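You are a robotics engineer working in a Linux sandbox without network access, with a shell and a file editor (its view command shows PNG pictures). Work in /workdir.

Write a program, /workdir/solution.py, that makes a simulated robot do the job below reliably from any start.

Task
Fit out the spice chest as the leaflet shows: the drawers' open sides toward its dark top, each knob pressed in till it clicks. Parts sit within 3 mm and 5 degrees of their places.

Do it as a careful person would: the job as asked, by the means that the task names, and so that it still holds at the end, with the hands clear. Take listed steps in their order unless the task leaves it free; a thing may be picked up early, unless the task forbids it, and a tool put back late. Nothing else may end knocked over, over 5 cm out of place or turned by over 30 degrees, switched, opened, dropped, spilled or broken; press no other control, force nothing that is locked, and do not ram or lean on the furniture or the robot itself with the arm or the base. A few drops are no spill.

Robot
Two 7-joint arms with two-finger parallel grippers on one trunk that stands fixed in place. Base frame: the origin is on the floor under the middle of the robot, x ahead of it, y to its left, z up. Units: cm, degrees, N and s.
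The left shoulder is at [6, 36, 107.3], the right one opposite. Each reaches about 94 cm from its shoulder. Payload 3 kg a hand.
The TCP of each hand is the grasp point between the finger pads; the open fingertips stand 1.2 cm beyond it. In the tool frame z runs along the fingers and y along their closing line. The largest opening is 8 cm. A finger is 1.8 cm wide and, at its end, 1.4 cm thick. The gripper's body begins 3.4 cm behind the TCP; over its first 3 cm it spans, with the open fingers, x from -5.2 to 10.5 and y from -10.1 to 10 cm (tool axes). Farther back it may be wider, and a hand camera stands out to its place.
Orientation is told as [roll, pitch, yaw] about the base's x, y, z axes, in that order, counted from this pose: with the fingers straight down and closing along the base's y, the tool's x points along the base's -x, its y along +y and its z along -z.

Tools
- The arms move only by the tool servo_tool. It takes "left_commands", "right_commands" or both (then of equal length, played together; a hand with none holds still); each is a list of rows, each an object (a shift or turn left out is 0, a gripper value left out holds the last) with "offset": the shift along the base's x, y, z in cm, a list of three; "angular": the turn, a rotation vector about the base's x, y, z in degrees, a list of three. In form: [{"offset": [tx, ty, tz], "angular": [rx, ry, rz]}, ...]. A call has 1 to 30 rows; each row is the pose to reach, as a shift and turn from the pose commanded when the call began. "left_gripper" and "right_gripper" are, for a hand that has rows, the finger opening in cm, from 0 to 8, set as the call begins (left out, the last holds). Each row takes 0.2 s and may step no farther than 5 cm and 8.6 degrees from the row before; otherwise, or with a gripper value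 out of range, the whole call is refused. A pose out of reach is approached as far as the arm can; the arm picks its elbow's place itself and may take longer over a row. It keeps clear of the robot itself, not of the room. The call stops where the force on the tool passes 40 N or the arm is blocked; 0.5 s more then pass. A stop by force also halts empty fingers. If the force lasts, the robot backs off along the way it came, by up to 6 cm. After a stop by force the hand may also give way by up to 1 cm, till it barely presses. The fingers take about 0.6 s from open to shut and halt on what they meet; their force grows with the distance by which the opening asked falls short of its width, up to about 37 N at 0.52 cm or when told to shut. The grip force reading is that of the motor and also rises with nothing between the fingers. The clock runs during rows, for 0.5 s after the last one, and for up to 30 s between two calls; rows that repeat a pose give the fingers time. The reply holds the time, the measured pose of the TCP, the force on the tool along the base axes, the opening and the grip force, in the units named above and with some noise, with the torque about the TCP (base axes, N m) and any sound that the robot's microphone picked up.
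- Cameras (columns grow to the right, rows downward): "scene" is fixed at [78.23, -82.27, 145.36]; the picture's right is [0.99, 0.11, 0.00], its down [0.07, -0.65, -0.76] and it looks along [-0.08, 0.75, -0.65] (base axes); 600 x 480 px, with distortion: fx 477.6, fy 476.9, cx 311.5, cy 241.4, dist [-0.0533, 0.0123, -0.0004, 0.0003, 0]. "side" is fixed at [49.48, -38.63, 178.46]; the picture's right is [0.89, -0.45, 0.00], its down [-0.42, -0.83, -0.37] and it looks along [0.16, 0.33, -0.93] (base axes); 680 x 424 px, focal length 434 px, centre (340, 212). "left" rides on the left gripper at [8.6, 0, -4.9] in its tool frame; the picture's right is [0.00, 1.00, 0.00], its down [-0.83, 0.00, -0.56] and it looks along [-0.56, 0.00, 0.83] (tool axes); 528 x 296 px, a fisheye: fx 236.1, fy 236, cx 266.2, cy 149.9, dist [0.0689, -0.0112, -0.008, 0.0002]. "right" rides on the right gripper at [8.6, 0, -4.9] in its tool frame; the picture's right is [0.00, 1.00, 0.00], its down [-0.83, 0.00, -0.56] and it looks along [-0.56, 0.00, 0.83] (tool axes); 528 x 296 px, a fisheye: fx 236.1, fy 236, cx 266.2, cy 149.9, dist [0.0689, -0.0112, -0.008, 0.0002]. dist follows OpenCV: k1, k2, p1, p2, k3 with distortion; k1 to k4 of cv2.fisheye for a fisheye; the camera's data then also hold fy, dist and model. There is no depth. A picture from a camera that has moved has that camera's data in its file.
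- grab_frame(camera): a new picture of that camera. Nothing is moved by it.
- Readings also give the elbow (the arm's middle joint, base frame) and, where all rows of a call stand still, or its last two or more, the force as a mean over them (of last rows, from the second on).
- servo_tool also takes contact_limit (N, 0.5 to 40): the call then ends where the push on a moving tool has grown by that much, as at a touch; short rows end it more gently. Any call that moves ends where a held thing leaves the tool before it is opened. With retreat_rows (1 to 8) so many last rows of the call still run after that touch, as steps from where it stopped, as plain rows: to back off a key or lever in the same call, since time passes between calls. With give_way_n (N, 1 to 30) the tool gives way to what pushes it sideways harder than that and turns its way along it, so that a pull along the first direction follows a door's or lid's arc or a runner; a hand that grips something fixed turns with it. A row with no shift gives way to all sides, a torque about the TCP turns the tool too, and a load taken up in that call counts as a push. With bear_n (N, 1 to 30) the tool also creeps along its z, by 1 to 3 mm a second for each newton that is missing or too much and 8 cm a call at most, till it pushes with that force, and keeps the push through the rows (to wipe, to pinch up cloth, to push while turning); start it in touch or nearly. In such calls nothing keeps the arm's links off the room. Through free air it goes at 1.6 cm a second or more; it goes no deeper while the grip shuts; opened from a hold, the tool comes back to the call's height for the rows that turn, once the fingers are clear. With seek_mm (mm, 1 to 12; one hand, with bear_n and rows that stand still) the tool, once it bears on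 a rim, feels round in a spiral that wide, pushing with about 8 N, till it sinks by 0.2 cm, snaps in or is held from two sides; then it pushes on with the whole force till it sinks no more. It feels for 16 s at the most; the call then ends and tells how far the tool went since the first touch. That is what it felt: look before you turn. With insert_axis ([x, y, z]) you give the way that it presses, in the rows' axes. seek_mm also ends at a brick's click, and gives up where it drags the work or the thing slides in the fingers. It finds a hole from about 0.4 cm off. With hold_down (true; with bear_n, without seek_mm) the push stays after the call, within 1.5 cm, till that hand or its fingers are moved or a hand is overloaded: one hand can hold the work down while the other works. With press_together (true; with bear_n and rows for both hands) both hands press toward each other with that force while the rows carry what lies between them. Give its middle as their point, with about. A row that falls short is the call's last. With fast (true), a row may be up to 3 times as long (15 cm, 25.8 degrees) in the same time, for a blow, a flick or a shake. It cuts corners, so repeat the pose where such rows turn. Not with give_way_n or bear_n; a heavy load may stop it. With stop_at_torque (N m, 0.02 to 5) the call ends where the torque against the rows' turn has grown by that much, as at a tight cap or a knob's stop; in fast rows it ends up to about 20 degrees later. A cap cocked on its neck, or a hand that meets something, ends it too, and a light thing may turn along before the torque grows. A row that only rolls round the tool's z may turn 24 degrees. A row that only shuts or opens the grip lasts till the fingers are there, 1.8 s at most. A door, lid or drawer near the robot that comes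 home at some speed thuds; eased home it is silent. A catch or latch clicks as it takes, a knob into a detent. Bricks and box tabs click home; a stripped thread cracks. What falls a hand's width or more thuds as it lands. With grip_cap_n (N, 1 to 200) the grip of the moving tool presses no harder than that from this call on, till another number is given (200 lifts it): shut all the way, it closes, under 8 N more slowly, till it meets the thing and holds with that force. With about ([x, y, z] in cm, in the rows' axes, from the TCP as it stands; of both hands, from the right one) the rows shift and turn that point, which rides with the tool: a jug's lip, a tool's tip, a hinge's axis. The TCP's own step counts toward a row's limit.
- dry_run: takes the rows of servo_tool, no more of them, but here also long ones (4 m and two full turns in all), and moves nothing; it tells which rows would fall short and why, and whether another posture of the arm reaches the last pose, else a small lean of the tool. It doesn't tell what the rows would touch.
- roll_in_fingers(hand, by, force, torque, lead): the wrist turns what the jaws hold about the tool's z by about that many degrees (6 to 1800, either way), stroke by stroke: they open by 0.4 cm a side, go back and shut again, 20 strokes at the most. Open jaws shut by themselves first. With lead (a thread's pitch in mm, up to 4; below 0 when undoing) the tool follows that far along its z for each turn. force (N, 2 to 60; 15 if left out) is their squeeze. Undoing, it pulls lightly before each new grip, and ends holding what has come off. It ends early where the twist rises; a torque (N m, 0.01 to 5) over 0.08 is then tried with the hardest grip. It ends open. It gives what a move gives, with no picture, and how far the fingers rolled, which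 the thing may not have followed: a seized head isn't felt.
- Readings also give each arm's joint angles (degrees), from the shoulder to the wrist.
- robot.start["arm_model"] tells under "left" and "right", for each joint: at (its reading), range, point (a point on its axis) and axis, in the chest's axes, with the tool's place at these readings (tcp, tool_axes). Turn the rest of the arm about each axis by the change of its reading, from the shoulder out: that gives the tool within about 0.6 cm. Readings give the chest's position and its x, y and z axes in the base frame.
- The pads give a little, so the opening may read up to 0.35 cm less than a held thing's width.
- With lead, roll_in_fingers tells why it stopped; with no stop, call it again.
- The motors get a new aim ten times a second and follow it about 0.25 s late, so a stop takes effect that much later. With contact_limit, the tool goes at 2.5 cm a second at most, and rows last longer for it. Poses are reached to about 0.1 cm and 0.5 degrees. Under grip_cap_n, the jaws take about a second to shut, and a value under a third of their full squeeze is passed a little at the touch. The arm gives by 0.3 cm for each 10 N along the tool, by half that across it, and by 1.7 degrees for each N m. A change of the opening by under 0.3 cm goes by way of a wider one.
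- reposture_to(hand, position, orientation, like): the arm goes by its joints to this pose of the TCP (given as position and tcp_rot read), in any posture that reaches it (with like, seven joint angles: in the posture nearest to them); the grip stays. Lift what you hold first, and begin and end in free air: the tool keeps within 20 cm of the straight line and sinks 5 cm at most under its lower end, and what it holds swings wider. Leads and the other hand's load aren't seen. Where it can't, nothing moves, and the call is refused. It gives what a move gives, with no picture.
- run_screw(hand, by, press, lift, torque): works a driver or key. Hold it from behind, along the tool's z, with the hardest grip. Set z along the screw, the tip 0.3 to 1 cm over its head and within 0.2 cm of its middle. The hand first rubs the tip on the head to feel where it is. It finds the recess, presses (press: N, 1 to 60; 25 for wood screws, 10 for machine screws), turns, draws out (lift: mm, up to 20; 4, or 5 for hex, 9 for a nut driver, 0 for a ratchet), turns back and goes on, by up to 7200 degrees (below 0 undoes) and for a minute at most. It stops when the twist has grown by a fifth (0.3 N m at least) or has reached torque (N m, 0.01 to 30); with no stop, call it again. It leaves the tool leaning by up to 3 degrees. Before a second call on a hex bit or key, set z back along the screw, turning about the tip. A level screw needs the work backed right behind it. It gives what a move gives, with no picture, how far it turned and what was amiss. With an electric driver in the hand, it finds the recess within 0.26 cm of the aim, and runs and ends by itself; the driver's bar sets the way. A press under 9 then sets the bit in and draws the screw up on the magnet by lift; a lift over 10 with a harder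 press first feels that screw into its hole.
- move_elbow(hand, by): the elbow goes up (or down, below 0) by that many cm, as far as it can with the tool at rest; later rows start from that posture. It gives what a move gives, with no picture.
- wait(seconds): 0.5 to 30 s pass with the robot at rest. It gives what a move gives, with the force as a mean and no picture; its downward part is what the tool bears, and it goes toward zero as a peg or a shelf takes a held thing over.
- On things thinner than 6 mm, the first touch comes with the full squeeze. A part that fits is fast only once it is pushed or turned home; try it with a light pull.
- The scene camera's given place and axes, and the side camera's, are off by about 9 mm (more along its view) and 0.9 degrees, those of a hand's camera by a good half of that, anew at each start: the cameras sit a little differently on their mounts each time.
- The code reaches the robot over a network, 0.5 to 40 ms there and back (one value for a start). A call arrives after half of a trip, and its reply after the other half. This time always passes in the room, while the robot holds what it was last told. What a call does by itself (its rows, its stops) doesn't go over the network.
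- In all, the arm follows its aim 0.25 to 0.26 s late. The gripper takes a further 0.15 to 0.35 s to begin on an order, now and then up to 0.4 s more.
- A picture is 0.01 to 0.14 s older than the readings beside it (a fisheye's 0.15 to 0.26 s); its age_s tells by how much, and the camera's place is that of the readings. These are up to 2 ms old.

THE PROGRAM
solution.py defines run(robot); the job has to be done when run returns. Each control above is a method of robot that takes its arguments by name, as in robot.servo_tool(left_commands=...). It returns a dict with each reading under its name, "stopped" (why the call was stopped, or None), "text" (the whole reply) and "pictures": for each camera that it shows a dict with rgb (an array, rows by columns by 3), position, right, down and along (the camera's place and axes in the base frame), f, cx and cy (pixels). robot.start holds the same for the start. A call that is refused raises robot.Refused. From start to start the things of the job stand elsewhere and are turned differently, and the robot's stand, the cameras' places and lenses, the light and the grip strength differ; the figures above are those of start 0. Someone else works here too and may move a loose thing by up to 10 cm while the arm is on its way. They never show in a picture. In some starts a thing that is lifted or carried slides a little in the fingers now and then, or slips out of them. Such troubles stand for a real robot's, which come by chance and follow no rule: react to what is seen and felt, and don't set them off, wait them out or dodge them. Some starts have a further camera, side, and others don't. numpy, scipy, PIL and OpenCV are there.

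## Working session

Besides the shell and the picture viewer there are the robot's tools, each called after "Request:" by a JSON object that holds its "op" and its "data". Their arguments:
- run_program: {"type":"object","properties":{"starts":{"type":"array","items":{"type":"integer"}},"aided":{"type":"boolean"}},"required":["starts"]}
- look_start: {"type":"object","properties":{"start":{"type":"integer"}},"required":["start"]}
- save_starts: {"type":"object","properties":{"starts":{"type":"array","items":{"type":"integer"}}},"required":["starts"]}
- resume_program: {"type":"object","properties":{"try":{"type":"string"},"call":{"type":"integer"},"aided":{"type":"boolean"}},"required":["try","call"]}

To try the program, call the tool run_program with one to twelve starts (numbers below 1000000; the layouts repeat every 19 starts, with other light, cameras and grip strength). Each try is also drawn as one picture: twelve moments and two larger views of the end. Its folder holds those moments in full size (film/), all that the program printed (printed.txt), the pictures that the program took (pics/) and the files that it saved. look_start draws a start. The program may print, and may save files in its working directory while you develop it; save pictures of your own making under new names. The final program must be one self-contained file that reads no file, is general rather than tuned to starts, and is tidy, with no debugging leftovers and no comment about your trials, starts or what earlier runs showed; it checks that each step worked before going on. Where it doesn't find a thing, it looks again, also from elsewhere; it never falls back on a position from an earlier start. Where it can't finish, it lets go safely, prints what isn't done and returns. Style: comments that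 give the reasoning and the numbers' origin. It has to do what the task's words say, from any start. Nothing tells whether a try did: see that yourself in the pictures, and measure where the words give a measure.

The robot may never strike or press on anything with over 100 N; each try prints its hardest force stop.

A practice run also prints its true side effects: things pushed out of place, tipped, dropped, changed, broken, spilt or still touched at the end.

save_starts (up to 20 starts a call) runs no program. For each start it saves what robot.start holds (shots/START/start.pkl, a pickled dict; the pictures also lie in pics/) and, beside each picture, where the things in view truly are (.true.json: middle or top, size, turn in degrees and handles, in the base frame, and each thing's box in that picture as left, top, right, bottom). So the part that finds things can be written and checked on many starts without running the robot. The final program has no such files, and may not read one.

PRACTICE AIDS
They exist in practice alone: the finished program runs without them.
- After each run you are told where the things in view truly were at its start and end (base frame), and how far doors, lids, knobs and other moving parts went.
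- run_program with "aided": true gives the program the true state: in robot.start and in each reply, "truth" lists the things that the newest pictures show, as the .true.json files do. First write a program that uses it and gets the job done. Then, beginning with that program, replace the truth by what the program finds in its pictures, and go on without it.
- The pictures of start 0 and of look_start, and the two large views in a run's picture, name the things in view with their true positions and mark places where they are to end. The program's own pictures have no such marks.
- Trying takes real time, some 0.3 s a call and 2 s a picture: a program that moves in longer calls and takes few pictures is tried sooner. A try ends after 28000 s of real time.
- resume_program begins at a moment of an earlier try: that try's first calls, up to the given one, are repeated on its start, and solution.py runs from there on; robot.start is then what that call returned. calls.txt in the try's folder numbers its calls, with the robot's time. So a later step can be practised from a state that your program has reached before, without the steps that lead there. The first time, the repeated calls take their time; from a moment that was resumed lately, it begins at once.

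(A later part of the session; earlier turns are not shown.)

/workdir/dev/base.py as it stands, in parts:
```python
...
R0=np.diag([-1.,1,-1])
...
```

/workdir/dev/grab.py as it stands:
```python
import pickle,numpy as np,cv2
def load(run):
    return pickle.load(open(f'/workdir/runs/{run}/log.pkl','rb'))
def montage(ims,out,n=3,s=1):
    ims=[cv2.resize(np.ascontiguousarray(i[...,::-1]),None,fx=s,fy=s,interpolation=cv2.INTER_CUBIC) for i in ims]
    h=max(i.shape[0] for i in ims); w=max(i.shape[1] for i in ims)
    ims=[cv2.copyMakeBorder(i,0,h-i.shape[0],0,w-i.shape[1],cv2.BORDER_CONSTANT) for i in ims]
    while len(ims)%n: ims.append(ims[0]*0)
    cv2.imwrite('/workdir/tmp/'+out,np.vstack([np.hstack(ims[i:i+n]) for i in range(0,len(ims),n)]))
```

View /workdir/start0/pics/000_scene.png

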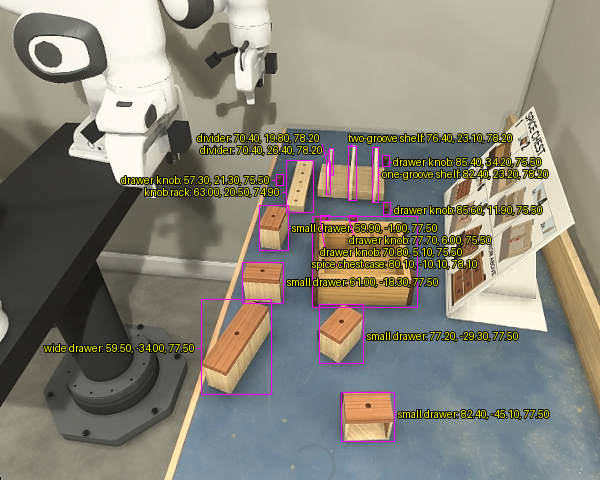

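```bash
cd /workdir && ls runs/002_start4 runs/002_start4/pics tmp && cat start0/pics/000_scene.true.json 2>/dev/null | head -50; ls shots/0 shots/0/pics; python3 -c "
import json
d=json.load(open('shots/0/pics/000_scene.true.json'))
for t in (d if isinstance(d,list) else d['things']): print(t)
"
```

```text
runs/002_start4:
calls.txt
film
film.png
log.pkl
pics
printed.txt
solution.py

runs/002_start4/pics:
000_left.json
000_left.png
000_right.json
000_right.png
000_scene.json
000_scene.png
000_side.json
000_side.png
002_right.json
002_right.png
004_right.json
004_right.png
006_right.json
006_right.png
009_right.json
009_right.png
011_right.json
011_right.png
013_right.json
013_right.png
016_right.json
016_right.png
019_right.json
019_right.png
021_right.json
021_right.png
023_right.json
023_right.png
027_left.json
027_left.png
029_left.json
029_left.png
032_left.json
032_left.png
036_left.json
036_left.png
038_left.json
038_left.png
042_left.json
042_left.png

tmp:
a.png
b.png
c.png
d.png
m0.png
m1.png
m2.png
shots/0:
pics
start.pkl

shots/0/pics:
000_left.json
000_left.png
000_left.true.json
000_right.json
000_right.png
000_right.true.json
000_scene.json
000_scene.png
000_scene.true.json
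000_side.json
000_side.png
000_side.true.json
{'name': 'spice chest case', 'centre': [80.1, -10.1, 78.1], 'size': [19.4, 19.8, 8.3], 'yaw': 95.0, 'tilt': 0, 'foot_top_z': [74.0, 82.3], 'box': [312, 216, 417, 307]}
{'name': 'one-groove shelf', 'centre': [82.4, 23.2, 78.2], 'size': [15.9, 0.8, 7.0], 'yaw': -90.0, 'tilt': 0, 'foot_top_z': [74.7, 81.7], 'box': [372, 147, 378, 202]}
{'name': 'two-groove shelf', 'centre': [76.4, 23.1, 78.2], 'size': [15.9, 0.8, 7.0], 'yaw': -90.0, 'tilt': 0, 'foot_top_z': [74.7, 81.7], 'box': [348, 146, 356, 200]}
{'name': 'divider', 'centre': [70.4, 26.4, 78.2], 'size': [5.0, 0.6, 7.0], 'yaw': -90.0, 'tilt': 0, 'foot_top_z': [74.7, 81.7], 'box': [329, 148, 333, 175]}
{'name': 'divider', 'centre': [70.4, 19.8, 78.2], 'size': [5.0, 0.6, 7.0], 'yaw': -90.0, 'tilt': 0, 'foot_top_z': [74.7, 81.7], 'box': [326, 161, 330, 194]}
{'name': 'wide drawer', 'centre': [59.5, -34.0, 77.5], 'size': [15.0, 4.5, 7.0], 'yaw': 73.0, 'tilt': 0, 'foot_top_z': [74.0, 81.0], 'box': [201, 299, 271, 394]}
{'name': 'small drawer', 'centre': [61.0, -18.3, 77.5], 'size': [7.1, 4.5, 7.0], 'yaw': 1.0, 'tilt': 0, 'foot_top_z': [74.0, 81.0], 'box': [242, 262, 283, 303]}
{'name': 'small drawer', 'centre': [82.4, -45.1, 77.5], 'size': [7.1, 4.5, 7.0], 'yaw': -171.0, 'tilt': 0, 'foot_top_z': [74.0, 81.0], 'box': [341, 392, 394, 441]}
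{'name': 'small drawer', 'centre': [59.9, -1.0, 77.5], 'size': [7.1, 4.5, 7.0], 'yaw': 84.0, 'tilt': 0, 'foot_top_z': [74.0, 81.0], 'box': [259, 205, 288, 250]}
{'name': 'small drawer', 'centre': [77.2, -29.3, 77.5], 'size': [7.1, 4.5, 7.0], 'yaw': 60.0, 'tilt': 0, 'foot_top_z': [74.0, 81.0], 'box': [319, 304, 363, 363]}
{'name': 'drawer knob', 'centre': [77.7, 6.0, 75.5], 'size': [1.9, 1.9, 3.0], 'yaw': -40.0, 'tilt': 0, 'foot_top_z': [74.0, 77.0], 'box': [349, 215, 357, 221]}
{'name': 'drawer knob', 'centre': [85.4, 34.2, 75.5], 'size': [1.9, 1.9, 3.0], 'yaw': -104.0, 'tilt': 0, 'foot_top_z': [74.0, 77.0], 'box': [382, 155, 389, 166]}
{'name': 'drawer knob', 'centre': [57.3, 21.3, 75.5], 'size': [1.9, 1.9, 3.0], 'yaw': -143.0, 'tilt': 0, 'foot_top_z': [74.0, 77.0], 'box': [276, 174, 283, 185]}
{'name': 'drawer knob', 'centre': [70.8, 5.1, 75.5], 'size': [1.9, 1.9, 3.0], 'yaw': 107.0, 'tilt': 0, 'foot_top_z': [74.0, 77.0], 'box': [320, 215, 329, 220]}
{'name': 'drawer knob', 'centre': [85.6, 11.9, 75.5], 'size': [1.9, 1.9, 3.0], 'yaw': 97.0, 'tilt': 0, 'foot_top_z': [74.0, 77.0], 'box': [383, 202, 390, 214]}
{'name': 'knob rack', 'centre': [63.0, 20.5, 74.9], 'size': [21.0, 4.4, 1.9], 'yaw': -90.0, 'tilt': 0, 'foot_top_z': [74.0, 75.9], 'box': [286, 160, 313, 212]}
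```

```bash
cd /workdir && python3 -c "
import sys; sys.path.insert(0,'dev')
from grab import *
L=load('002_start4')
ims=[list(r['pictures'].values())[0]['rgb'] for l,r in L]
print(len(ims))
montage(ims[:6],'a.png',2,1.5)
montage(ims[6:12],'b.png',2,1.5)
montage(ims[12:],'c.png',2,1.5)
"
```

```text
16
```

View /workdir/tmp/a.png

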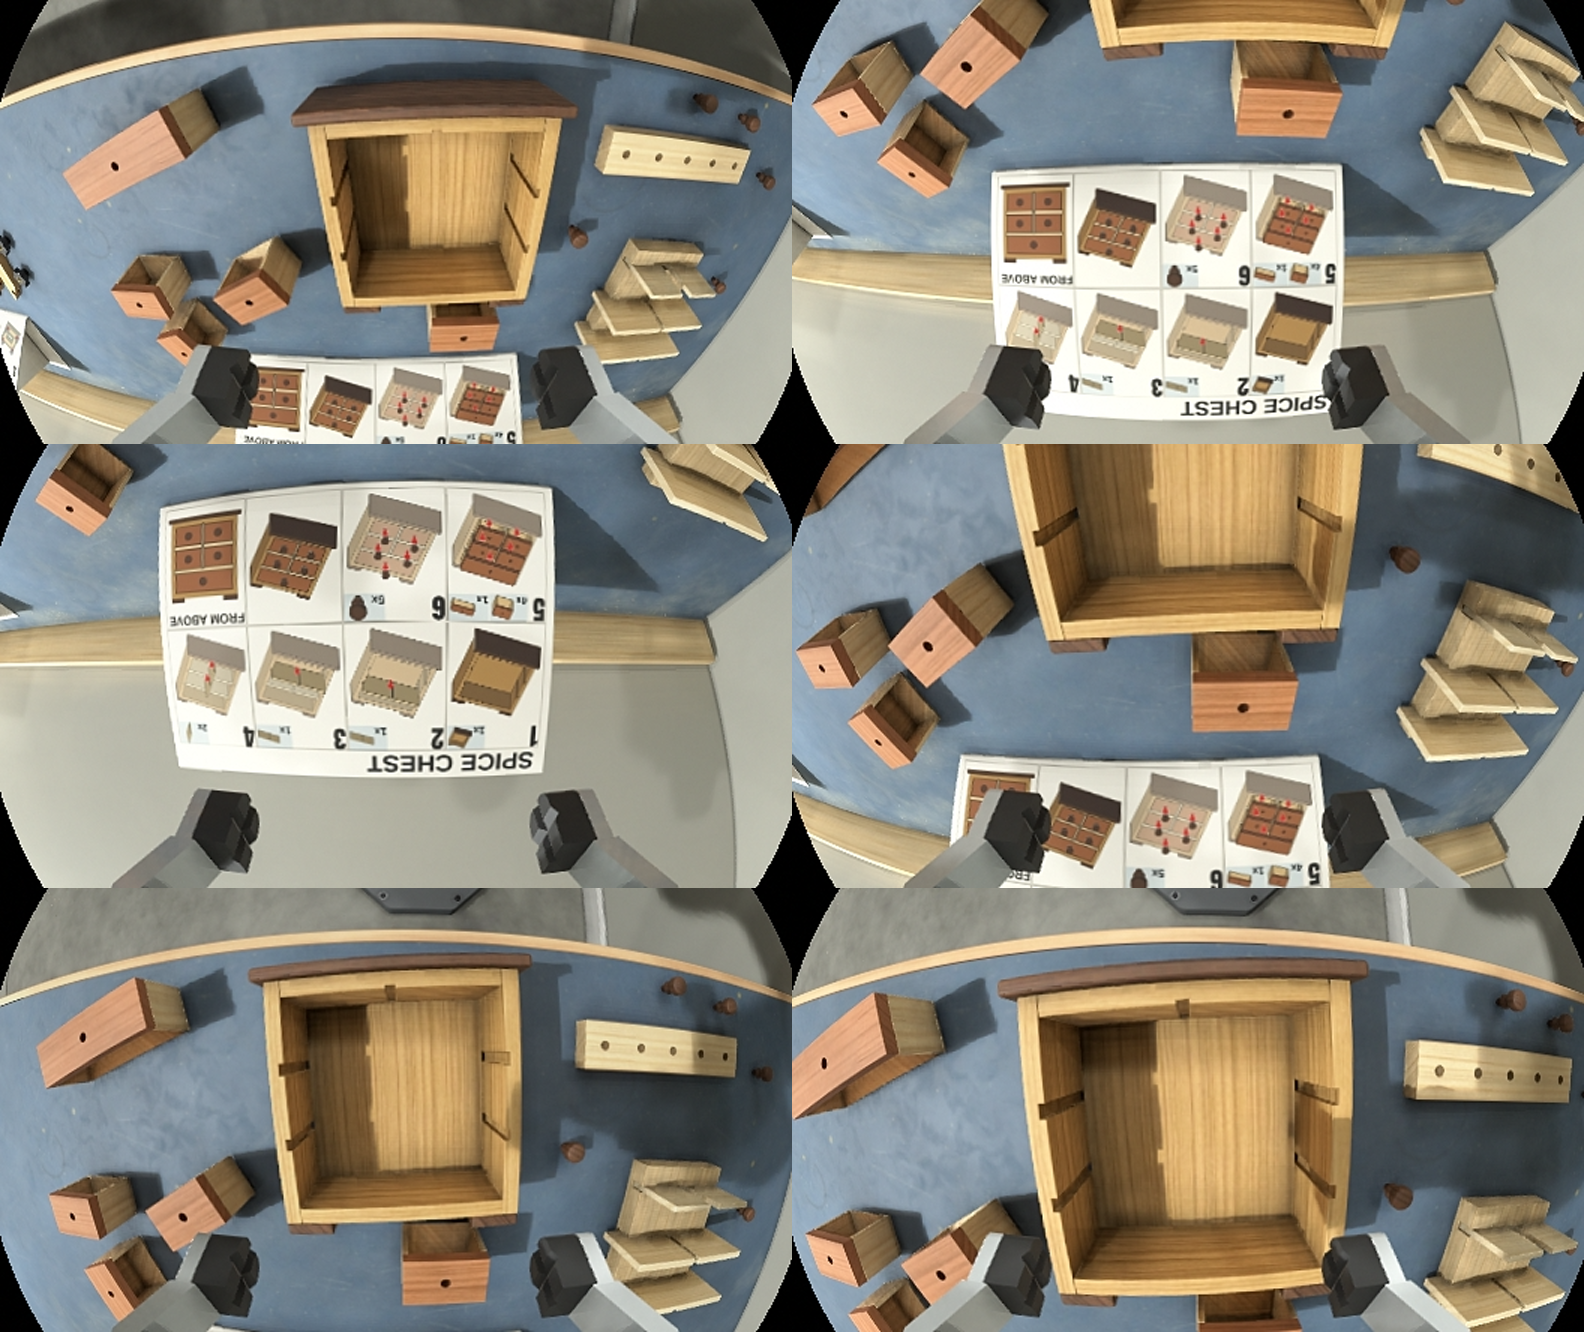

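View /workdir/tmp/b.png

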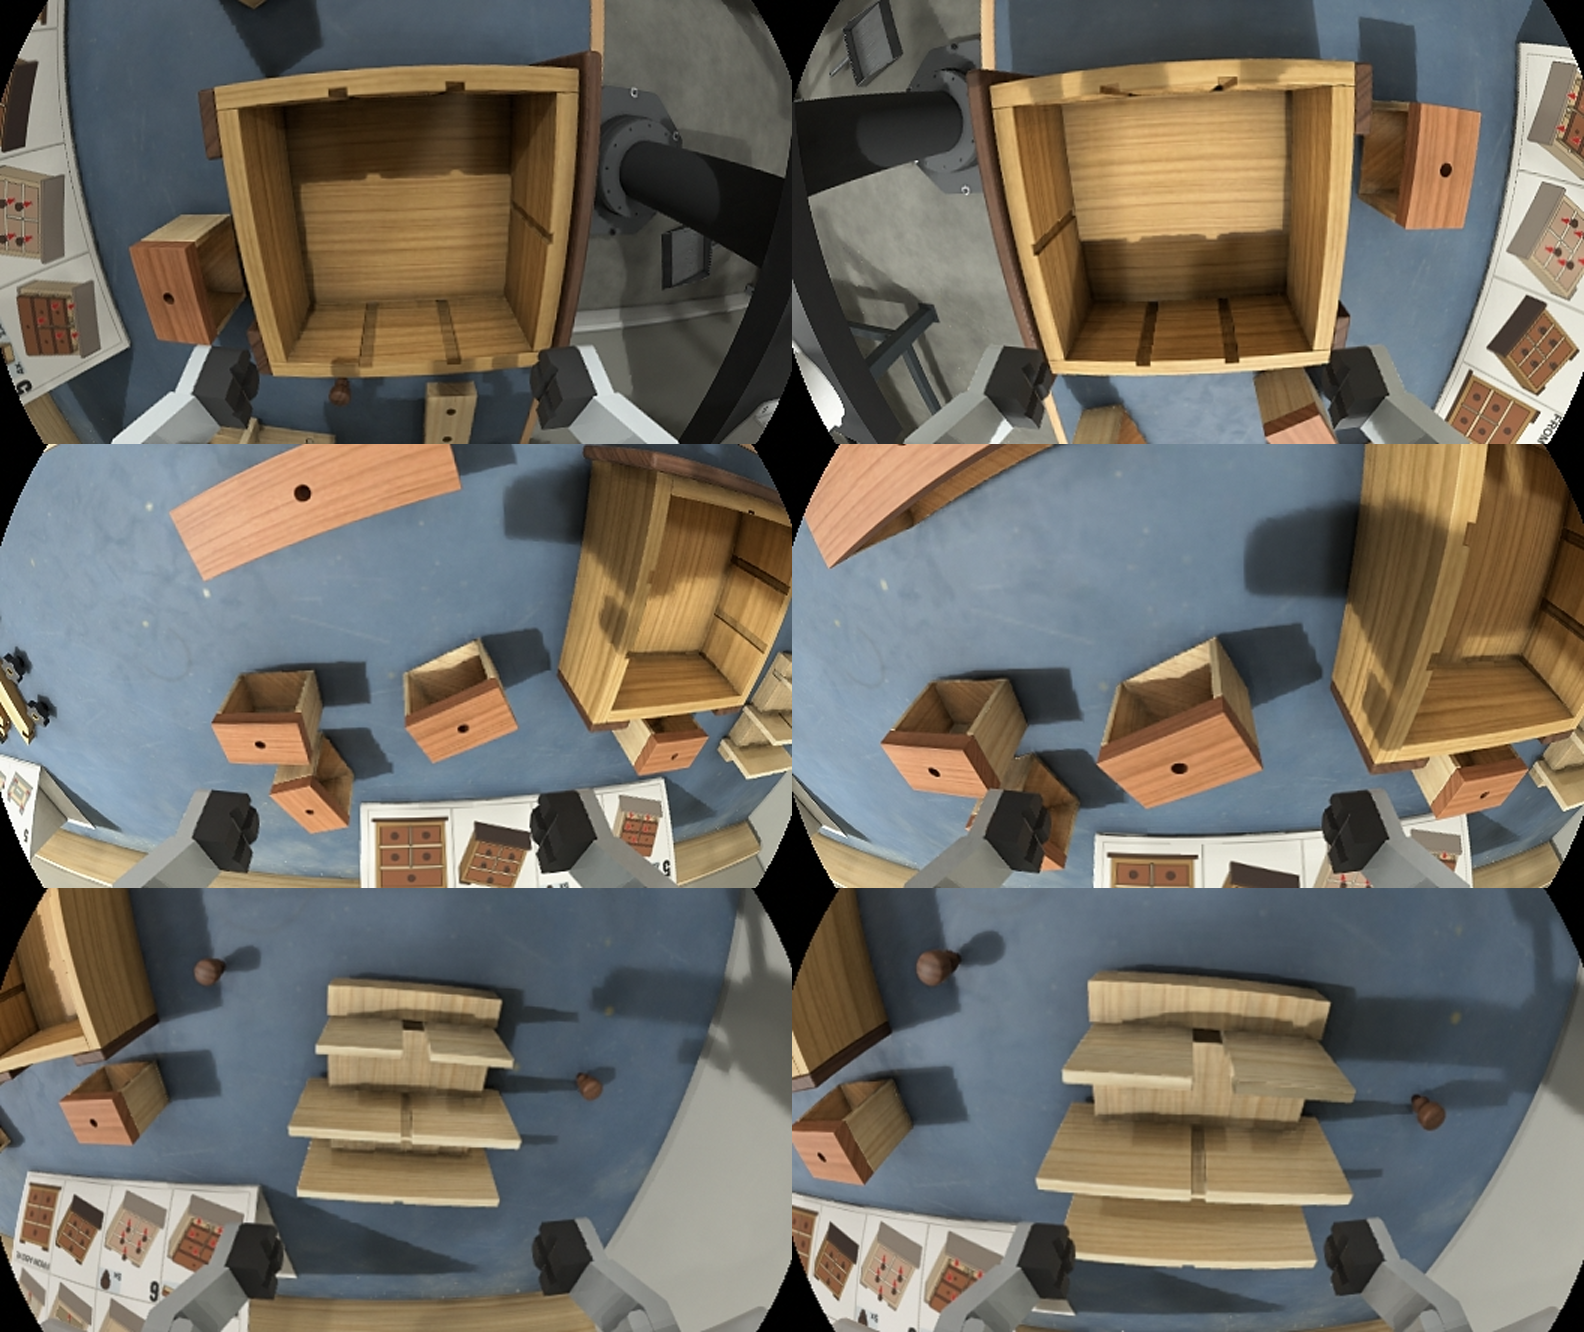

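View /workdir/tmp/c.png

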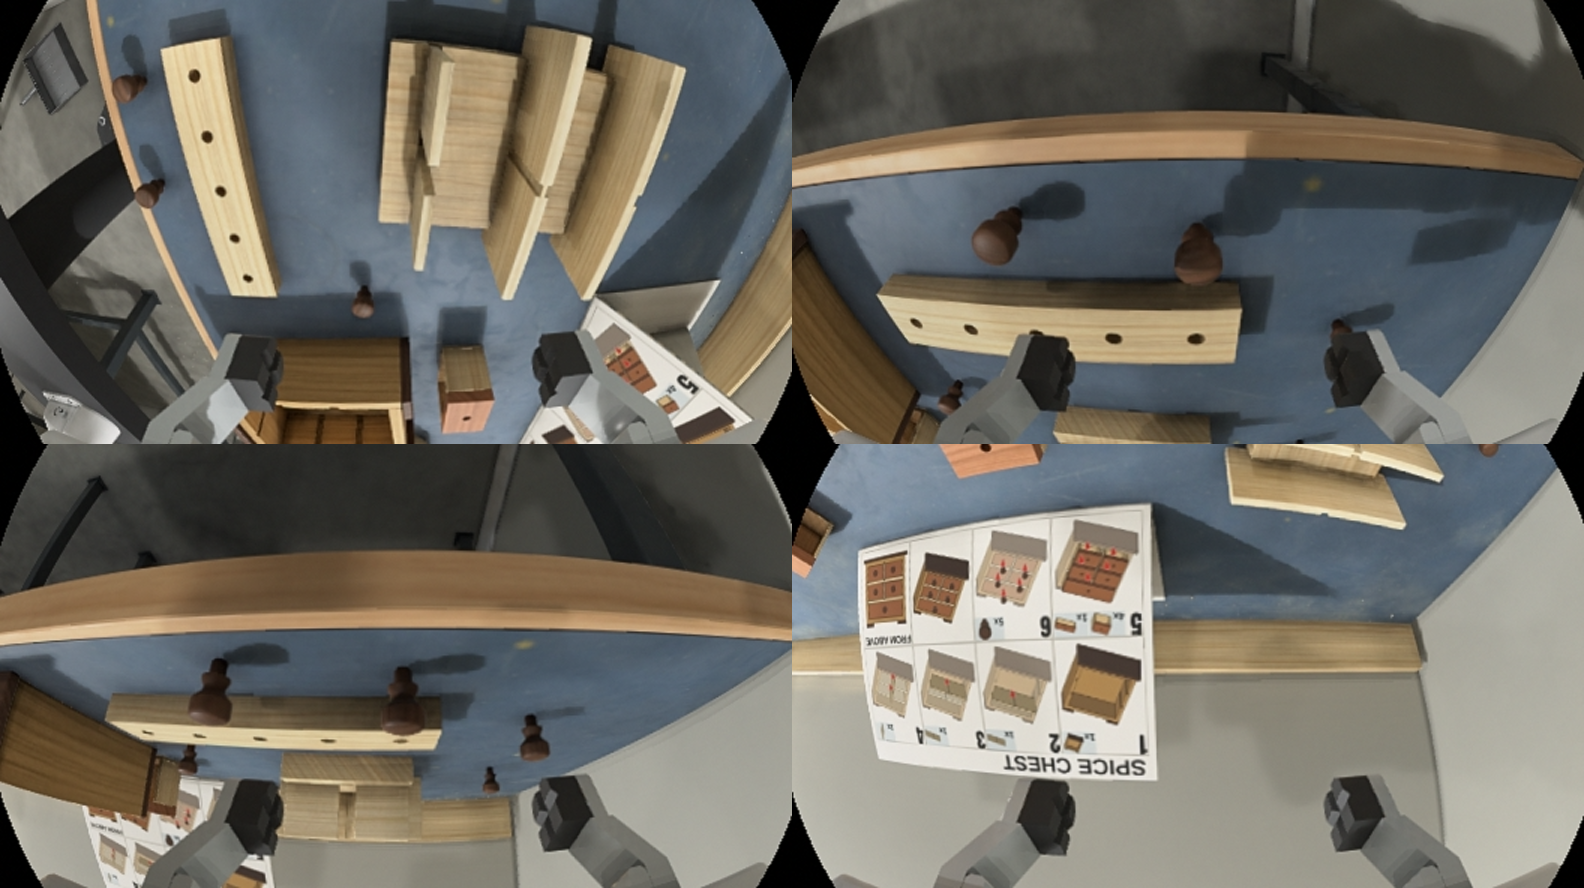

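```bash
mkdir -p /workdir/src && cd /workdir && cat > dev/meas.py <<'EOF'
# offline: parametric edge fit to measure dimensions
import numpy as np, cv2, pickle, sys
from scipy.spatial.transform import Rotation as Rot
from scipy.optimize import least_squares
from scipy.spatial import cKDTree
np.set_printoptions(precision=3,suppress=True,linewidth=200)
class V:
    def __init__(s,p,name):
        s.name=name; s.rgb=p['rgb']; s.p0=np.array(p['position'])
        s.img=cv2.GaussianBlur(s.rgb.astype(np.float32),(0,0),0.5)
        R=np.c_[p['right'],p['down'],p['along']]; u,_,vt=np.linalg.svd(R); s.R0=u@vt
        s.f=np.array([p['f'],p.get('fy',p['f'])]); s.c=np.array([p['cx'],p['cy']]); s.k=p.get('dist')
    def pose(s,cal):
        return s.p0+s.R0@cal[:3], s.R0@Rot.from_rotvec(cal[3:6],degrees=True).as_matrix()
    def proj(s,P,cal):
        p,R=s.pose(cal); q=(P-p)@R
        r=np.hypot(q[...,0],q[...,1])+1e-9; t=np.arctan2(r,q[...,2]); t2=t*t; k=s.k
        e=cal[6:10] if len(cal)>6 else np.zeros(4)
        return q[...,:2]*(t*(1+t2*(k[0]+e[3]/100+t2*(k[1]+t2*(k[2]+t2*k[3]))))/r)[...,None]*s.f*(1+e[0]/100)+s.c+e[1:3]
def Rz(a):
    a=np.radians(a); return np.array([[np.cos(a),-np.sin(a),0],[np.sin(a),np.cos(a),0],[0,0,1]])
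def hidden(c,P,B,eps=0.03):
    d=P-c; d[np.abs(d)<1e-9]=1e-9
    a=((B[None,:,0]+eps)-c)/d[:,None]; b=((B[None,:,1]-eps)-c)/d[:,None]
    t0=np.minimum(a,b).max(2); t1=np.maximum(a,b).min(2)
    return ((t0<t1)&(t0<1)&(t1>0)).any(1)
def profile(v,uv,n,W):
    o=np.arange(-W-1,W+1.01,0.5); t=n[:,::-1]*[1,-1]
    acc=0
    for k in(-1,0,1):
        m=(uv+k*t)[:,None]+o[None,:,None]*n[:,None]
        acc=acc+cv2.remap(v.img,m.astype(np.float32),None,cv2.INTER_LINEAR)
    acc=acc/3
    D=acc[:,2:]-acc[:,:-2]
    return o[1:-1],np.linalg.norm(D,axis=2)/(acc[:,1:-1].mean(2)+25)
def peaks(o,m,sig):
    c=m[:,1:-1]; ok=(c>=m[:,:-2])&(c>m[:,2:])
    sc=np.where(ok,np.minimum(c,0.35)*np.exp(-0.5*(o[1:-1]/sig)**2),0)
    i=sc.argmax(1); r=np.arange(len(i)); a,b,c2=m[r,i],m[r,i+1],m[r,i+2]
    off=o[i+1]+0.25*(a-c2)/np.minimum(a-2*b+c2,-1e-6)
    w=np.clip((b-0.05)/0.15,0,1)*(sc.max(1)>0)
    return np.where(w>0,off,0),w
def inimg(uv):
    return (uv[:,0]>6)&(uv[:,0]<521)&(uv[:,1]>6)&(uv[:,1]<289)&(np.hypot(*(uv-[266,150]).T)<258)&~((uv[:,1]>212)&(np.abs(uv[:,0]-266)>78)&(np.abs(uv[:,0]-266)<140+(uv[:,1]-212)*1.0))
def boxedges(lo,hi):
    E=[]
    for ax in range(3):
        i,j=[k for k in range(3) if k!=ax]
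        for a in(lo,hi):
            for b in(lo,hi):
                p=np.zeros(3);p[i]=a[i];p[j]=b[j];q=p.copy();p[ax]=lo[ax];q[ax]=hi[ax];E.append((p,q))
    return E
CASE=dict(xi=7.6,xo=8.8,yi=7.85,yo=9.05,yf=9.05,zr=7.8,zf=0.8,gd=0.45,gw=0.5,g1=-2.75,g2=2.75,tw=0.4,td=0.25,tx=9.7,ty=9.95,tz=8.3,fy=9.85,f0=5.5,f1=8.8,fz=7.8)
def case(d):
    globals().update(d); E=[];B=[]
    def line(*p): E.append((np.array(p[:3]),np.array(p[3:])))
    for s in(-1,1):
        ys=[-yi,g1-gw,g1+gw,g2-gw,g2+gw,yi]
        for k in range(5):
            x=s*(xi+gd*(k%2)); line(x,ys[k],zr,x,ys[k+1],zr)
            if k%2==0: line(x,ys[k],zf,x,ys[k+1],zf); B.append([[s*xi,ys[k],0],[s*xo,ys[k+1],zr]])
        for y in ys[1:5]: line(s*xi,y,zr,s*(xi+gd),y,zr); line(s*xi,y,zf,s*xi,y,zr)
        for y in(-yi,yi): line(s*xi,y,zf,s*xi,y,zr)
        line(s*xo,-yf,zr,s*xo,yo,zr); line(s*xo,-yf,0,s*xo,yo,0); line(s*xo,-yf,0,s*xo,-yf,zr)
        B.append([[s*(xi+gd),-yf,0],[s*xo,yo,zr]])
        line(s*tw,yi,zr,s*xi,yi,zr); line(s*tw,yi,zf,s*xi,yi,zf); line(s*tw,yi,zf,s*tw,yi,zr); line(s*tw,yi,zr,s*tw,yi+td,zr)
        B.append([[s*tw,yi,0],[s*xo,yo,zr]])
        b=np.sort([[s*f0,-fy,0],[s*f1,-yf,fz]],0); B.append(b); E+=boxedges(*b)
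    line(-tw,yi+td,zr,tw,yi+td,zr); line(-xi,-yi,zr,xi,-yi,zr); line(-xi,-yi,zf,xi,-yi,zf); line(-xo,-yf,zr,xo,-yf,zr); line(-xo,yo,zr,xo,yo,zr); line(-f0,-yf,0,f0,-yf,0)
    B+=[[[-xo,yi+td,0],[xo,yo,zr]],[[-xo,-yf,0],[xo,-yi,zr]],[[-xo,-yf,0],[xo,yo,zf]]]
    b=np.array([[-tx,yo,0],[tx,ty,tz]]); B.append(b); E+=boxedges(*b)
    return np.array(E,float),np.sort(np.array(B,float),1)
def sample_ids(E,step=0.5):
    I=[];S=[]
    for i,(a,b) in enumerate(E):
        L=np.linalg.norm(b-a); n=max(1,int(L/step))
        I+=[i]*n; S+=list((np.arange(n)+0.5)/n)
    return np.array(I),np.array(S)
def draw(v,uv,vis,s=3,tg=None,w=None):
    im=cv2.resize(v.rgb[...,::-1].copy(),None,fx=s,fy=s,interpolation=cv2.INTER_CUBIC)
    for p in uv[vis]: cv2.circle(im,tuple(np.round(((p+.5)*s-.5)*16).astype(int)),20,(0,255,0),-1,cv2.LINE_AA,4)
    return im
EOF
cat > dev/m1.py <<'EOF'
from meas import *
import meas
L=pickle.load(open('/workdir/runs/002_start4/log.pkl','rb'))
vs=[V(list(r['pictures'].values())[0],list(r['pictures'])[0]) for l,r in L]
th=[t for l,r in L for t in r['truth'] if t['name']=='spice chest case'][0]; print(th)
use=[vs[i] for i in (0,3,4,5,6,7,8,9)]
d=dict(CASE); keys=list(d)
E,B=case(d); I,S=sample_ids(E)
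x=np.r_[th['centre'][:2],th['yaw'],np.zeros(10),[d[k] for k in keys]]
x0=x.copy()
def pts(x):
    E,B=case(dict(zip(keys,x[13:]))); P=E[I,0]+(E[I,1]-E[I,0])*S[:,None]; T=E[I,1]-E[I,0]; T/=np.linalg.norm(T,axis=1)[:,None]
    return P,T,B,Rz(x[2]),np.r_[x[:2],74]
for it,(W,sig,free) in enumerate([(12,8,9)]*3+[(8,5,9)]*3+[(6,3,99)]*4+[(3,1.5,99)]*4):
    P,T,B,R,t=pts(x); cal=x[3:13]; obs=[]
    for v in use:
        c=(v.pose(cal)[0]-t)@R
        uv=v.proj(P@R.T+t,cal); tg=v.proj((P+.01*T)@R.T+t,cal)-uv; tg/=np.linalg.norm(tg,axis=1)[:,None]; n=tg[:,::-1]*[1,-1]
        k=np.where(~hidden(c,P.copy(),B)&inimg(uv))[0]
        o,m=profile(v,uv[k],n[k],W); off,w=peaks(o,m,sig)
        obs.append((v,k,n[k],(uv[k]*n[k]).sum(1)+off,w))
    sg=np.r_[5,5,5,1,1,1,1,1,1,[1e-3]*4,[0.5]*len(keys)]
    if free<20: sg[13:]=1e-3
    def res(x):
        P,T,B,R,t=pts(x); Pw=P@R.T+t
        return np.concatenate([((v.proj(Pw[k],x[3:13])*n).sum(1)-dd)*w for v,k,n,dd,w in obs]+[(x-x0)/sg*0.3])
    r=least_squares(res,x,loss='cauchy',f_scale=sig/4,max_nfev=8); x=r.x
    print(it,np.median(np.abs(r.fun[r.fun!=0])),x[:13])
print({k:round(float(a),3) for k,a in zip(keys,x[13:])})
P,T,B,R,t=pts(x)
ims=[draw(v,v.proj(P@R.T+t,x[3:13]),k,2) for v,k,*_ in obs]
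cv2.imwrite('/workdir/tmp/a.png',np.vstack([np.hstack([ims[3][:,250:950],ims[4][:,150:850]]),np.hstack([ims[5][:,150:850],ims[0][:,250:950]])]))
EOF
cd dev && time python3 m1.py
```

```text
{'name': 'spice chest case', 'centre': [67.5, -6.9, 78.1], 'size': [19.4, 19.8, 8.3], 'yaw': 93.0, 'tilt': 0, 'foot_top_z': [74.0, 82.3]}
0 0.6605831568810174 [67.432 -6.897 92.604  0.151 -0.226  0.48  -0.672  0.19   0.37  -0.289 -0.    -0.     0.   ]
1 0.5725793833395869 [67.432 -6.896 92.65   0.114 -0.268  0.515 -0.73   0.337  0.363  0.053 -0.    -0.    -0.   ]
2 0.5607092037213612 [67.436 -6.894 92.664  0.132 -0.275  0.574 -0.742  0.307  0.36  -0.183 -0.    -0.    -0.   ]
3 0.47936329885530427 [67.444 -6.889 92.696  0.107 -0.272  0.57  -0.702  0.371  0.351 -0.012 -0.    -0.    -0.   ]
4 0.48087239243867763 [67.445 -6.889 92.695  0.107 -0.272  0.567 -0.702  0.371  0.35  -0.    -0.    -0.    -0.   ]
5 0.47723245003976444 [67.446 -6.889 92.698  0.107 -0.27   0.565 -0.698  0.372  0.347  0.    -0.    -0.    -0.   ]
6 0.3997495208604844 [67.464 -6.885 92.707  0.092 -0.267  0.607 -0.634  0.4    0.337 -0.    -0.    -0.    -0.   ]
7 0.399469617946437 [67.467 -6.885 92.707  0.093 -0.264  0.61  -0.622  0.396  0.326 -0.    -0.    -0.    -0.   ]
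8 0.393036820280976 [67.468 -6.885 92.714  0.096 -0.262  0.607 -0.622  0.389  0.315 -0.    -0.    -0.    -0.   ]
9 0.3945321706643341 [67.468 -6.886 92.713  0.099 -0.262  0.607 -0.621  0.383  0.311 -0.    -0.    -0.    -0.   ]
10 0.33197211858561104 [67.476 -6.883 92.712  0.104 -0.252  0.64  -0.565  0.37   0.302 -0.    -0.    -0.    -0.   ]
11 0.33434303231388185 [67.476 -6.882 92.721  0.11  -0.253  0.642 -0.567  0.356  0.291 -0.    -0.    -0.    -0.   ]
12 0.3338336922936236 [67.476 -6.882 92.73   0.118 -0.257  0.643 -0.578  0.337  0.276 -0.    -0.    -0.    -0.   ]
13 0.3333937033620131 [67.477 -6.882 92.737  0.118 -0.257  0.644 -0.58   0.338  0.272 -0.    -0.    -0.    -0.   ]
{'xi': 7.603, 'xo': 8.815, 'yi': 7.708, 'yo': 8.932, 'yf': 8.917, 'zr': 7.5, 'zf': 0.535, 'gd': 0.397, 'gw': 0.425, 'g1': -2.704, 'g2': 2.696, 'tw': 0.328, 'td': 0.218, 'tx': 9.534, 'ty': 9.823, 'tz': 8.152, 'fy': 9.782, 'f0': 5.237, 'f1': 8.811, 'fz': 7.508}
real	0m12.210s
user	0m19.562s
sys	0m0.279s
```

View /workdir/tmp/a.png

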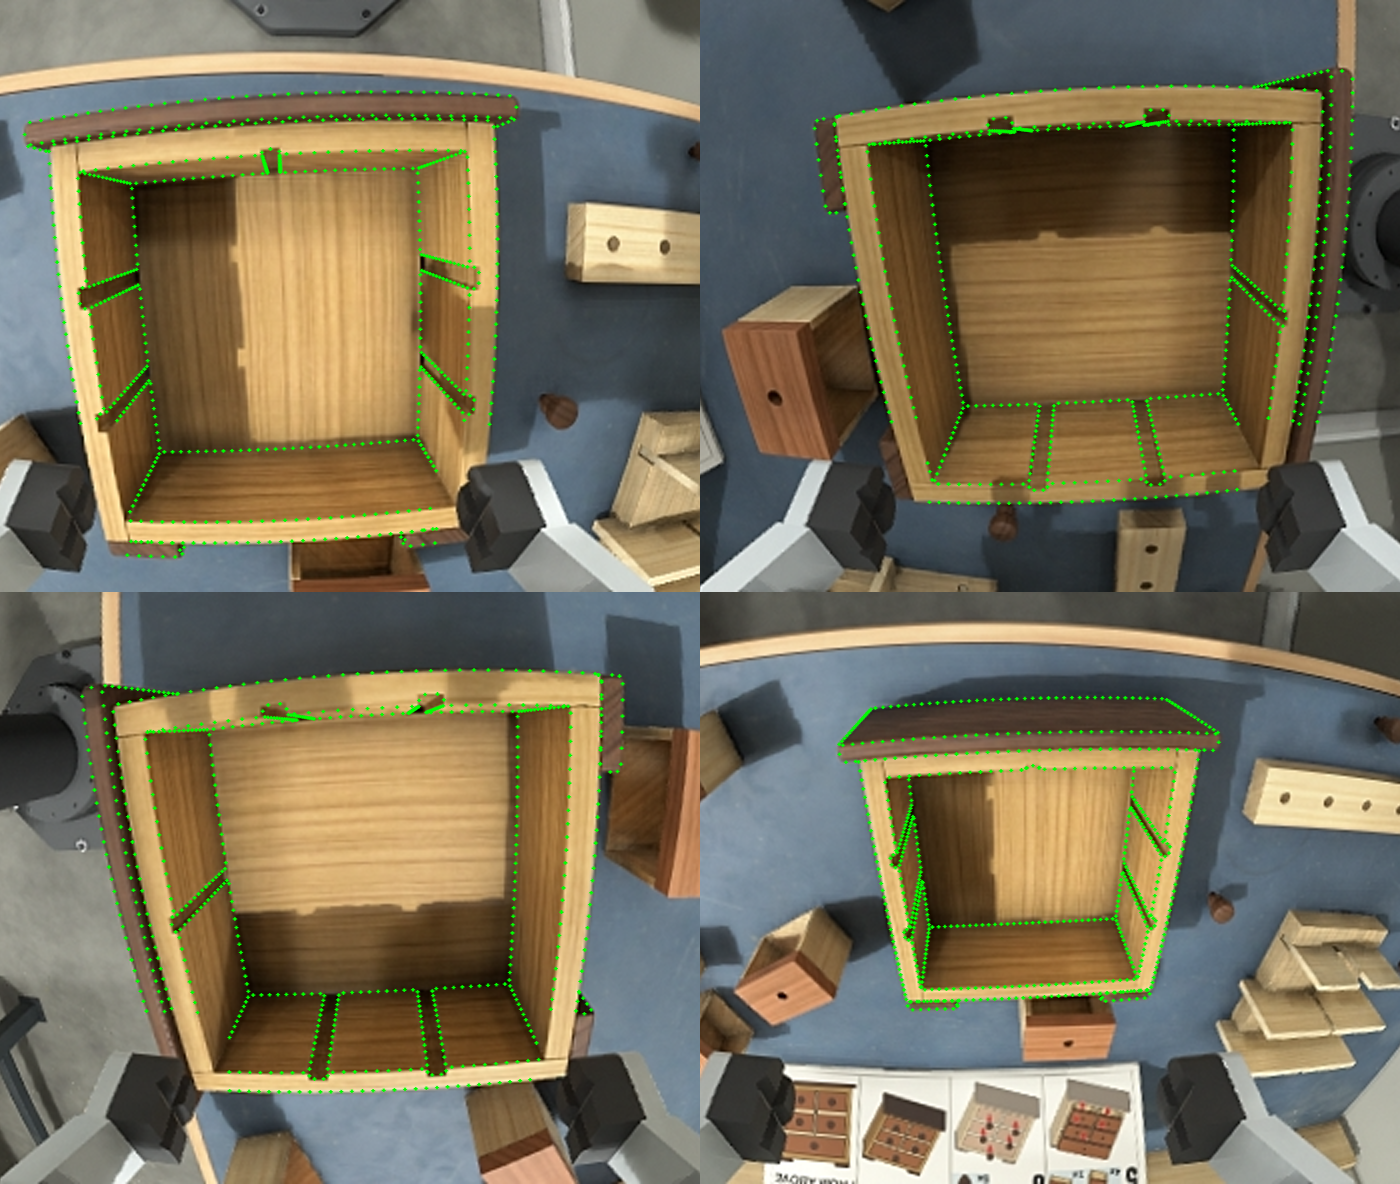

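```bash
cd /workdir/dev && sed -e 's/\[1e-3\]\*4/[2,3,3,2]/' m1.py > m1b.py && sed -i 's/^ims=.*//; s/^cv2.imwrite.*//' m1b.py && cat >> m1b.py <<'EOF'
for v,k,n,dd,w in obs:
    Pw=P@R.T+t
    f=lambda e:np.r_[((v.proj(Pw[k],x[3:13]+np.r_[e,0,0,0,0])*n).sum(1)-dd)*w]
    r=least_squares(f,np.zeros(6),loss='cauchy',f_scale=.4)
    print(r.x,np.median(np.abs(f(np.zeros(6))[w>.5])),np.median(np.abs(r.fun[w>.5])))
EOF
OMP_NUM_THREADS=1 python3 m1b.py | tail -11; cd ..; python3 - <<'EOF'
import json,glob,pickle
for s in range(19):
    d=json.load(open(f'shots/{s}/pics/000_scene.true.json'))
    d=d if isinstance(d,list) else d['things']
    st=pickle.load(open(f'shots/{s}/start.pkl','rb'))
    p=st['pictures']['left']
    print(s,[(t['foot_top_z'],t['size']) for t in d if 'case' in t['name']],p['f'],p['cx'],p['dist'],list(st['pictures']),st['chest position'])
EOF
```

```text
12 0.3108202772980633 [67.474 -6.885 92.827  0.139 -0.311  0.763  0.558  0.112  0.117 -0.489 -0.747 -5.162 -0.154]
13 0.30962652231742993 [67.474 -6.885 92.83   0.14  -0.312  0.763  0.558  0.133  0.115 -0.482 -0.65  -5.158 -0.152]
{'xi': 7.609, 'xo': 8.823, 'yi': 7.707, 'yo': 8.924, 'yf': 8.922, 'zr': 7.495, 'zf': 0.537, 'gd': 0.396, 'gw': 0.43, 'g1': -2.705, 'g2': 2.683, 'tw': 0.327, 'td': 0.222, 'tx': 9.526, 'ty': 9.846, 'tz': 8.088, 'fy': 9.8, 'f0': 5.24, 'f1': 8.803, 'fz': 7.519}
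[ 0.004  0.084 -0.003  0.179 -0.043 -0.121] 0.3052115169948024 0.2279089563257628
[ 0.027  0.012 -0.015 -0.018 -0.047 -0.084] 0.17077439433757036 0.17237979619287103
[ 0.008  0.092 -0.113 -0.019  0.081 -0.077] 0.6299753554966356 0.23882622502649298
[ 0.018  0.114 -0.018  0.362 -0.11  -0.021] 0.35052404411408133 0.23094269267723178
[-0.009  0.08  -0.006  0.209  0.034 -0.063] 0.25262399922196693 0.21748849427217465
[ 0.039 -0.004  0.014  0.016 -0.092  0.097] 0.27401650981323655 0.21678940651456458
[ 0.076  0.067 -0.036  0.046 -0.108 -0.079] 0.3273684204898082 0.24076388060709358
[ 0.078  0.19  -0.003  0.343 -0.234 -0.609] 0.49788657967263816 0.18520787110480796
0 [([74.0, 82.3], [19.4, 19.8, 8.3])] 236.1 266.2 [ 0.0689 -0.0112 -0.008   0.0002] ['scene', 'right', 'left', 'side'] [0.0, -0.02, 107.3]
1 [([74.0, 82.3], [19.4, 19.8, 8.3])] 236.1 266.2 [ 0.0689 -0.0112 -0.008   0.0002] ['scene', 'right', 'left', 'side'] [-0.01, 0.0, 107.31]
2 [([74.0, 82.3], [19.4, 19.8, 8.3])] 236.1 266.2 [ 0.0689 -0.0112 -0.008   0.0002] ['scene', 'right', 'left', 'side'] [-0.03, -0.0, 107.3]
3 [([74.0, 82.3], [19.4, 19.8, 8.3])] 236.1 266.2 [ 0.0689 -0.0112 -0.008   0.0002] ['scene', 'right', 'left', 'side'] [0.01, 0.0, 107.3]
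4 [([74.0, 82.3], [19.4, 19.8, 8.3])] 236.1 266.2 [ 0.0689 -0.0112 -0.008   0.0002] ['scene', 'right', 'left', 'side'] [0.01, 0.0, 107.29]
5 [([74.0, 82.3], [19.4, 19.8, 8.3])] 236.1 266.2 [ 0.0689 -0.0112 -0.008   0.0002] ['scene', 'right', 'left', 'side'] [-0.01, -0.01, 107.3]
6 [([74.0, 82.3], [19.4, 19.8, 8.3])] 236.1 266.2 [ 0.0689 -0.0112 -0.008   0.0002] ['scene', 'right', 'left', 'side'] [0.0, -0.0, 107.29]
7 [([74.0, 82.3], [19.4, 19.8, 8.3])] 236.1 266.2 [ 0.0689 -0.0112 -0.008   0.0002] ['scene', 'right', 'left', 'side'] [0.0, 0.01, 107.28]
8 [([74.0, 82.3], [19.4, 19.8, 8.3])] 236.1 266.2 [ 0.0689 -0.0112 -0.008   0.0002] ['scene', 'right', 'left', 'side'] [-0.01, 0.0, 107.29]
9 [([74.0, 82.3], [19.4, 19.8, 8.3])] 236.1 266.2 [ 0.0689 -0.0112 -0.008   0.0002] ['scene', 'right', 'left', 'side'] [-0.03, -0.03, 107.3]
10 [([74.0, 82.3], [19.4, 19.8, 8.3])] 236.1 266.2 [ 0.0689 -0.0112 -0.008   0.0002] ['scene', 'right', 'left', 'side'] [0.0, -0.01, 107.3]
11 [([74.0, 82.3], [19.4, 19.8, 8.3])] 236.1 266.2 [ 0.0689 -0.0112 -0.008   0.0002] ['scene', 'right', 'left', 'side'] [0.0, 0.01, 107.31]
12 [([74.0, 82.3], [19.4, 19.8, 8.3])] 236.1 266.2 [ 0.0689 -0.0112 -0.008   0.0002] ['scene', 'right', 'left', 'side'] [0.0, -0.01, 107.3]
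13 [([74.0, 82.3], [19.4, 19.8, 8.3])] 236.1 266.2 [ 0.0689 -0.0112 -0.008   0.0002] ['scene', 'right', 'left', 'side'] [-0.0, -0.01, 107.31]
14 [([74.0, 82.3], [19.4, 19.8, 8.3])] 236.1 266.2 [ 0.0689 -0.0112 -0.008   0.0002] ['scene', 'right', 'left', 'side'] [0.0, -0.02, 107.29]
15 [([74.0, 82.3], [19.4, 19.8, 8.3])] 236.1 266.2 [ 0.0689 -0.0112 -0.008   0.0002] ['scene', 'right', 'left', 'side'] [-0.01, -0.02, 107.3]
16 [([74.0, 82.3], [19.4, 19.8, 8.3])] 236.1 266.2 [ 0.0689 -0.0112 -0.008   0.0002] ['scene', 'right', 'left', 'side'] [0.01, -0.02, 107.29]
17 [([74.0, 82.3], [19.4, 19.8, 8.3])] 236.1 266.2 [ 0.0689 -0.0112 -0.008   0.0002] ['scene', 'right', 'left', 'side'] [-0.01, 0.01, 107.3]
18 [([74.0, 82.3], [19.4, 19.8, 8.3])] 236.1 266.2 [ 0.0689 -0.0112 -0.008   0.0002] ['scene', 'right', 'left', 'side'] [0.01, -0.0, 107.3]
```

```bash
cd /workdir && python3 - <<'EOF'
import sys; sys.path.insert(0,'dev')
from grab import *
L=load('002_start4')
ims=[list(r['pictures'].values())[0]['rgb'] for l,r in L]
montage([ims[9][110:260,180:340],ims[9][110:260,40:200],ims[6][120:270,60:220],ims[7][30:180,350:510],ims[14][110:260,90:250],ims[13][100:250,90:250]],'a.png',3,3.3)
EOF
```

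```text
(no output)
```

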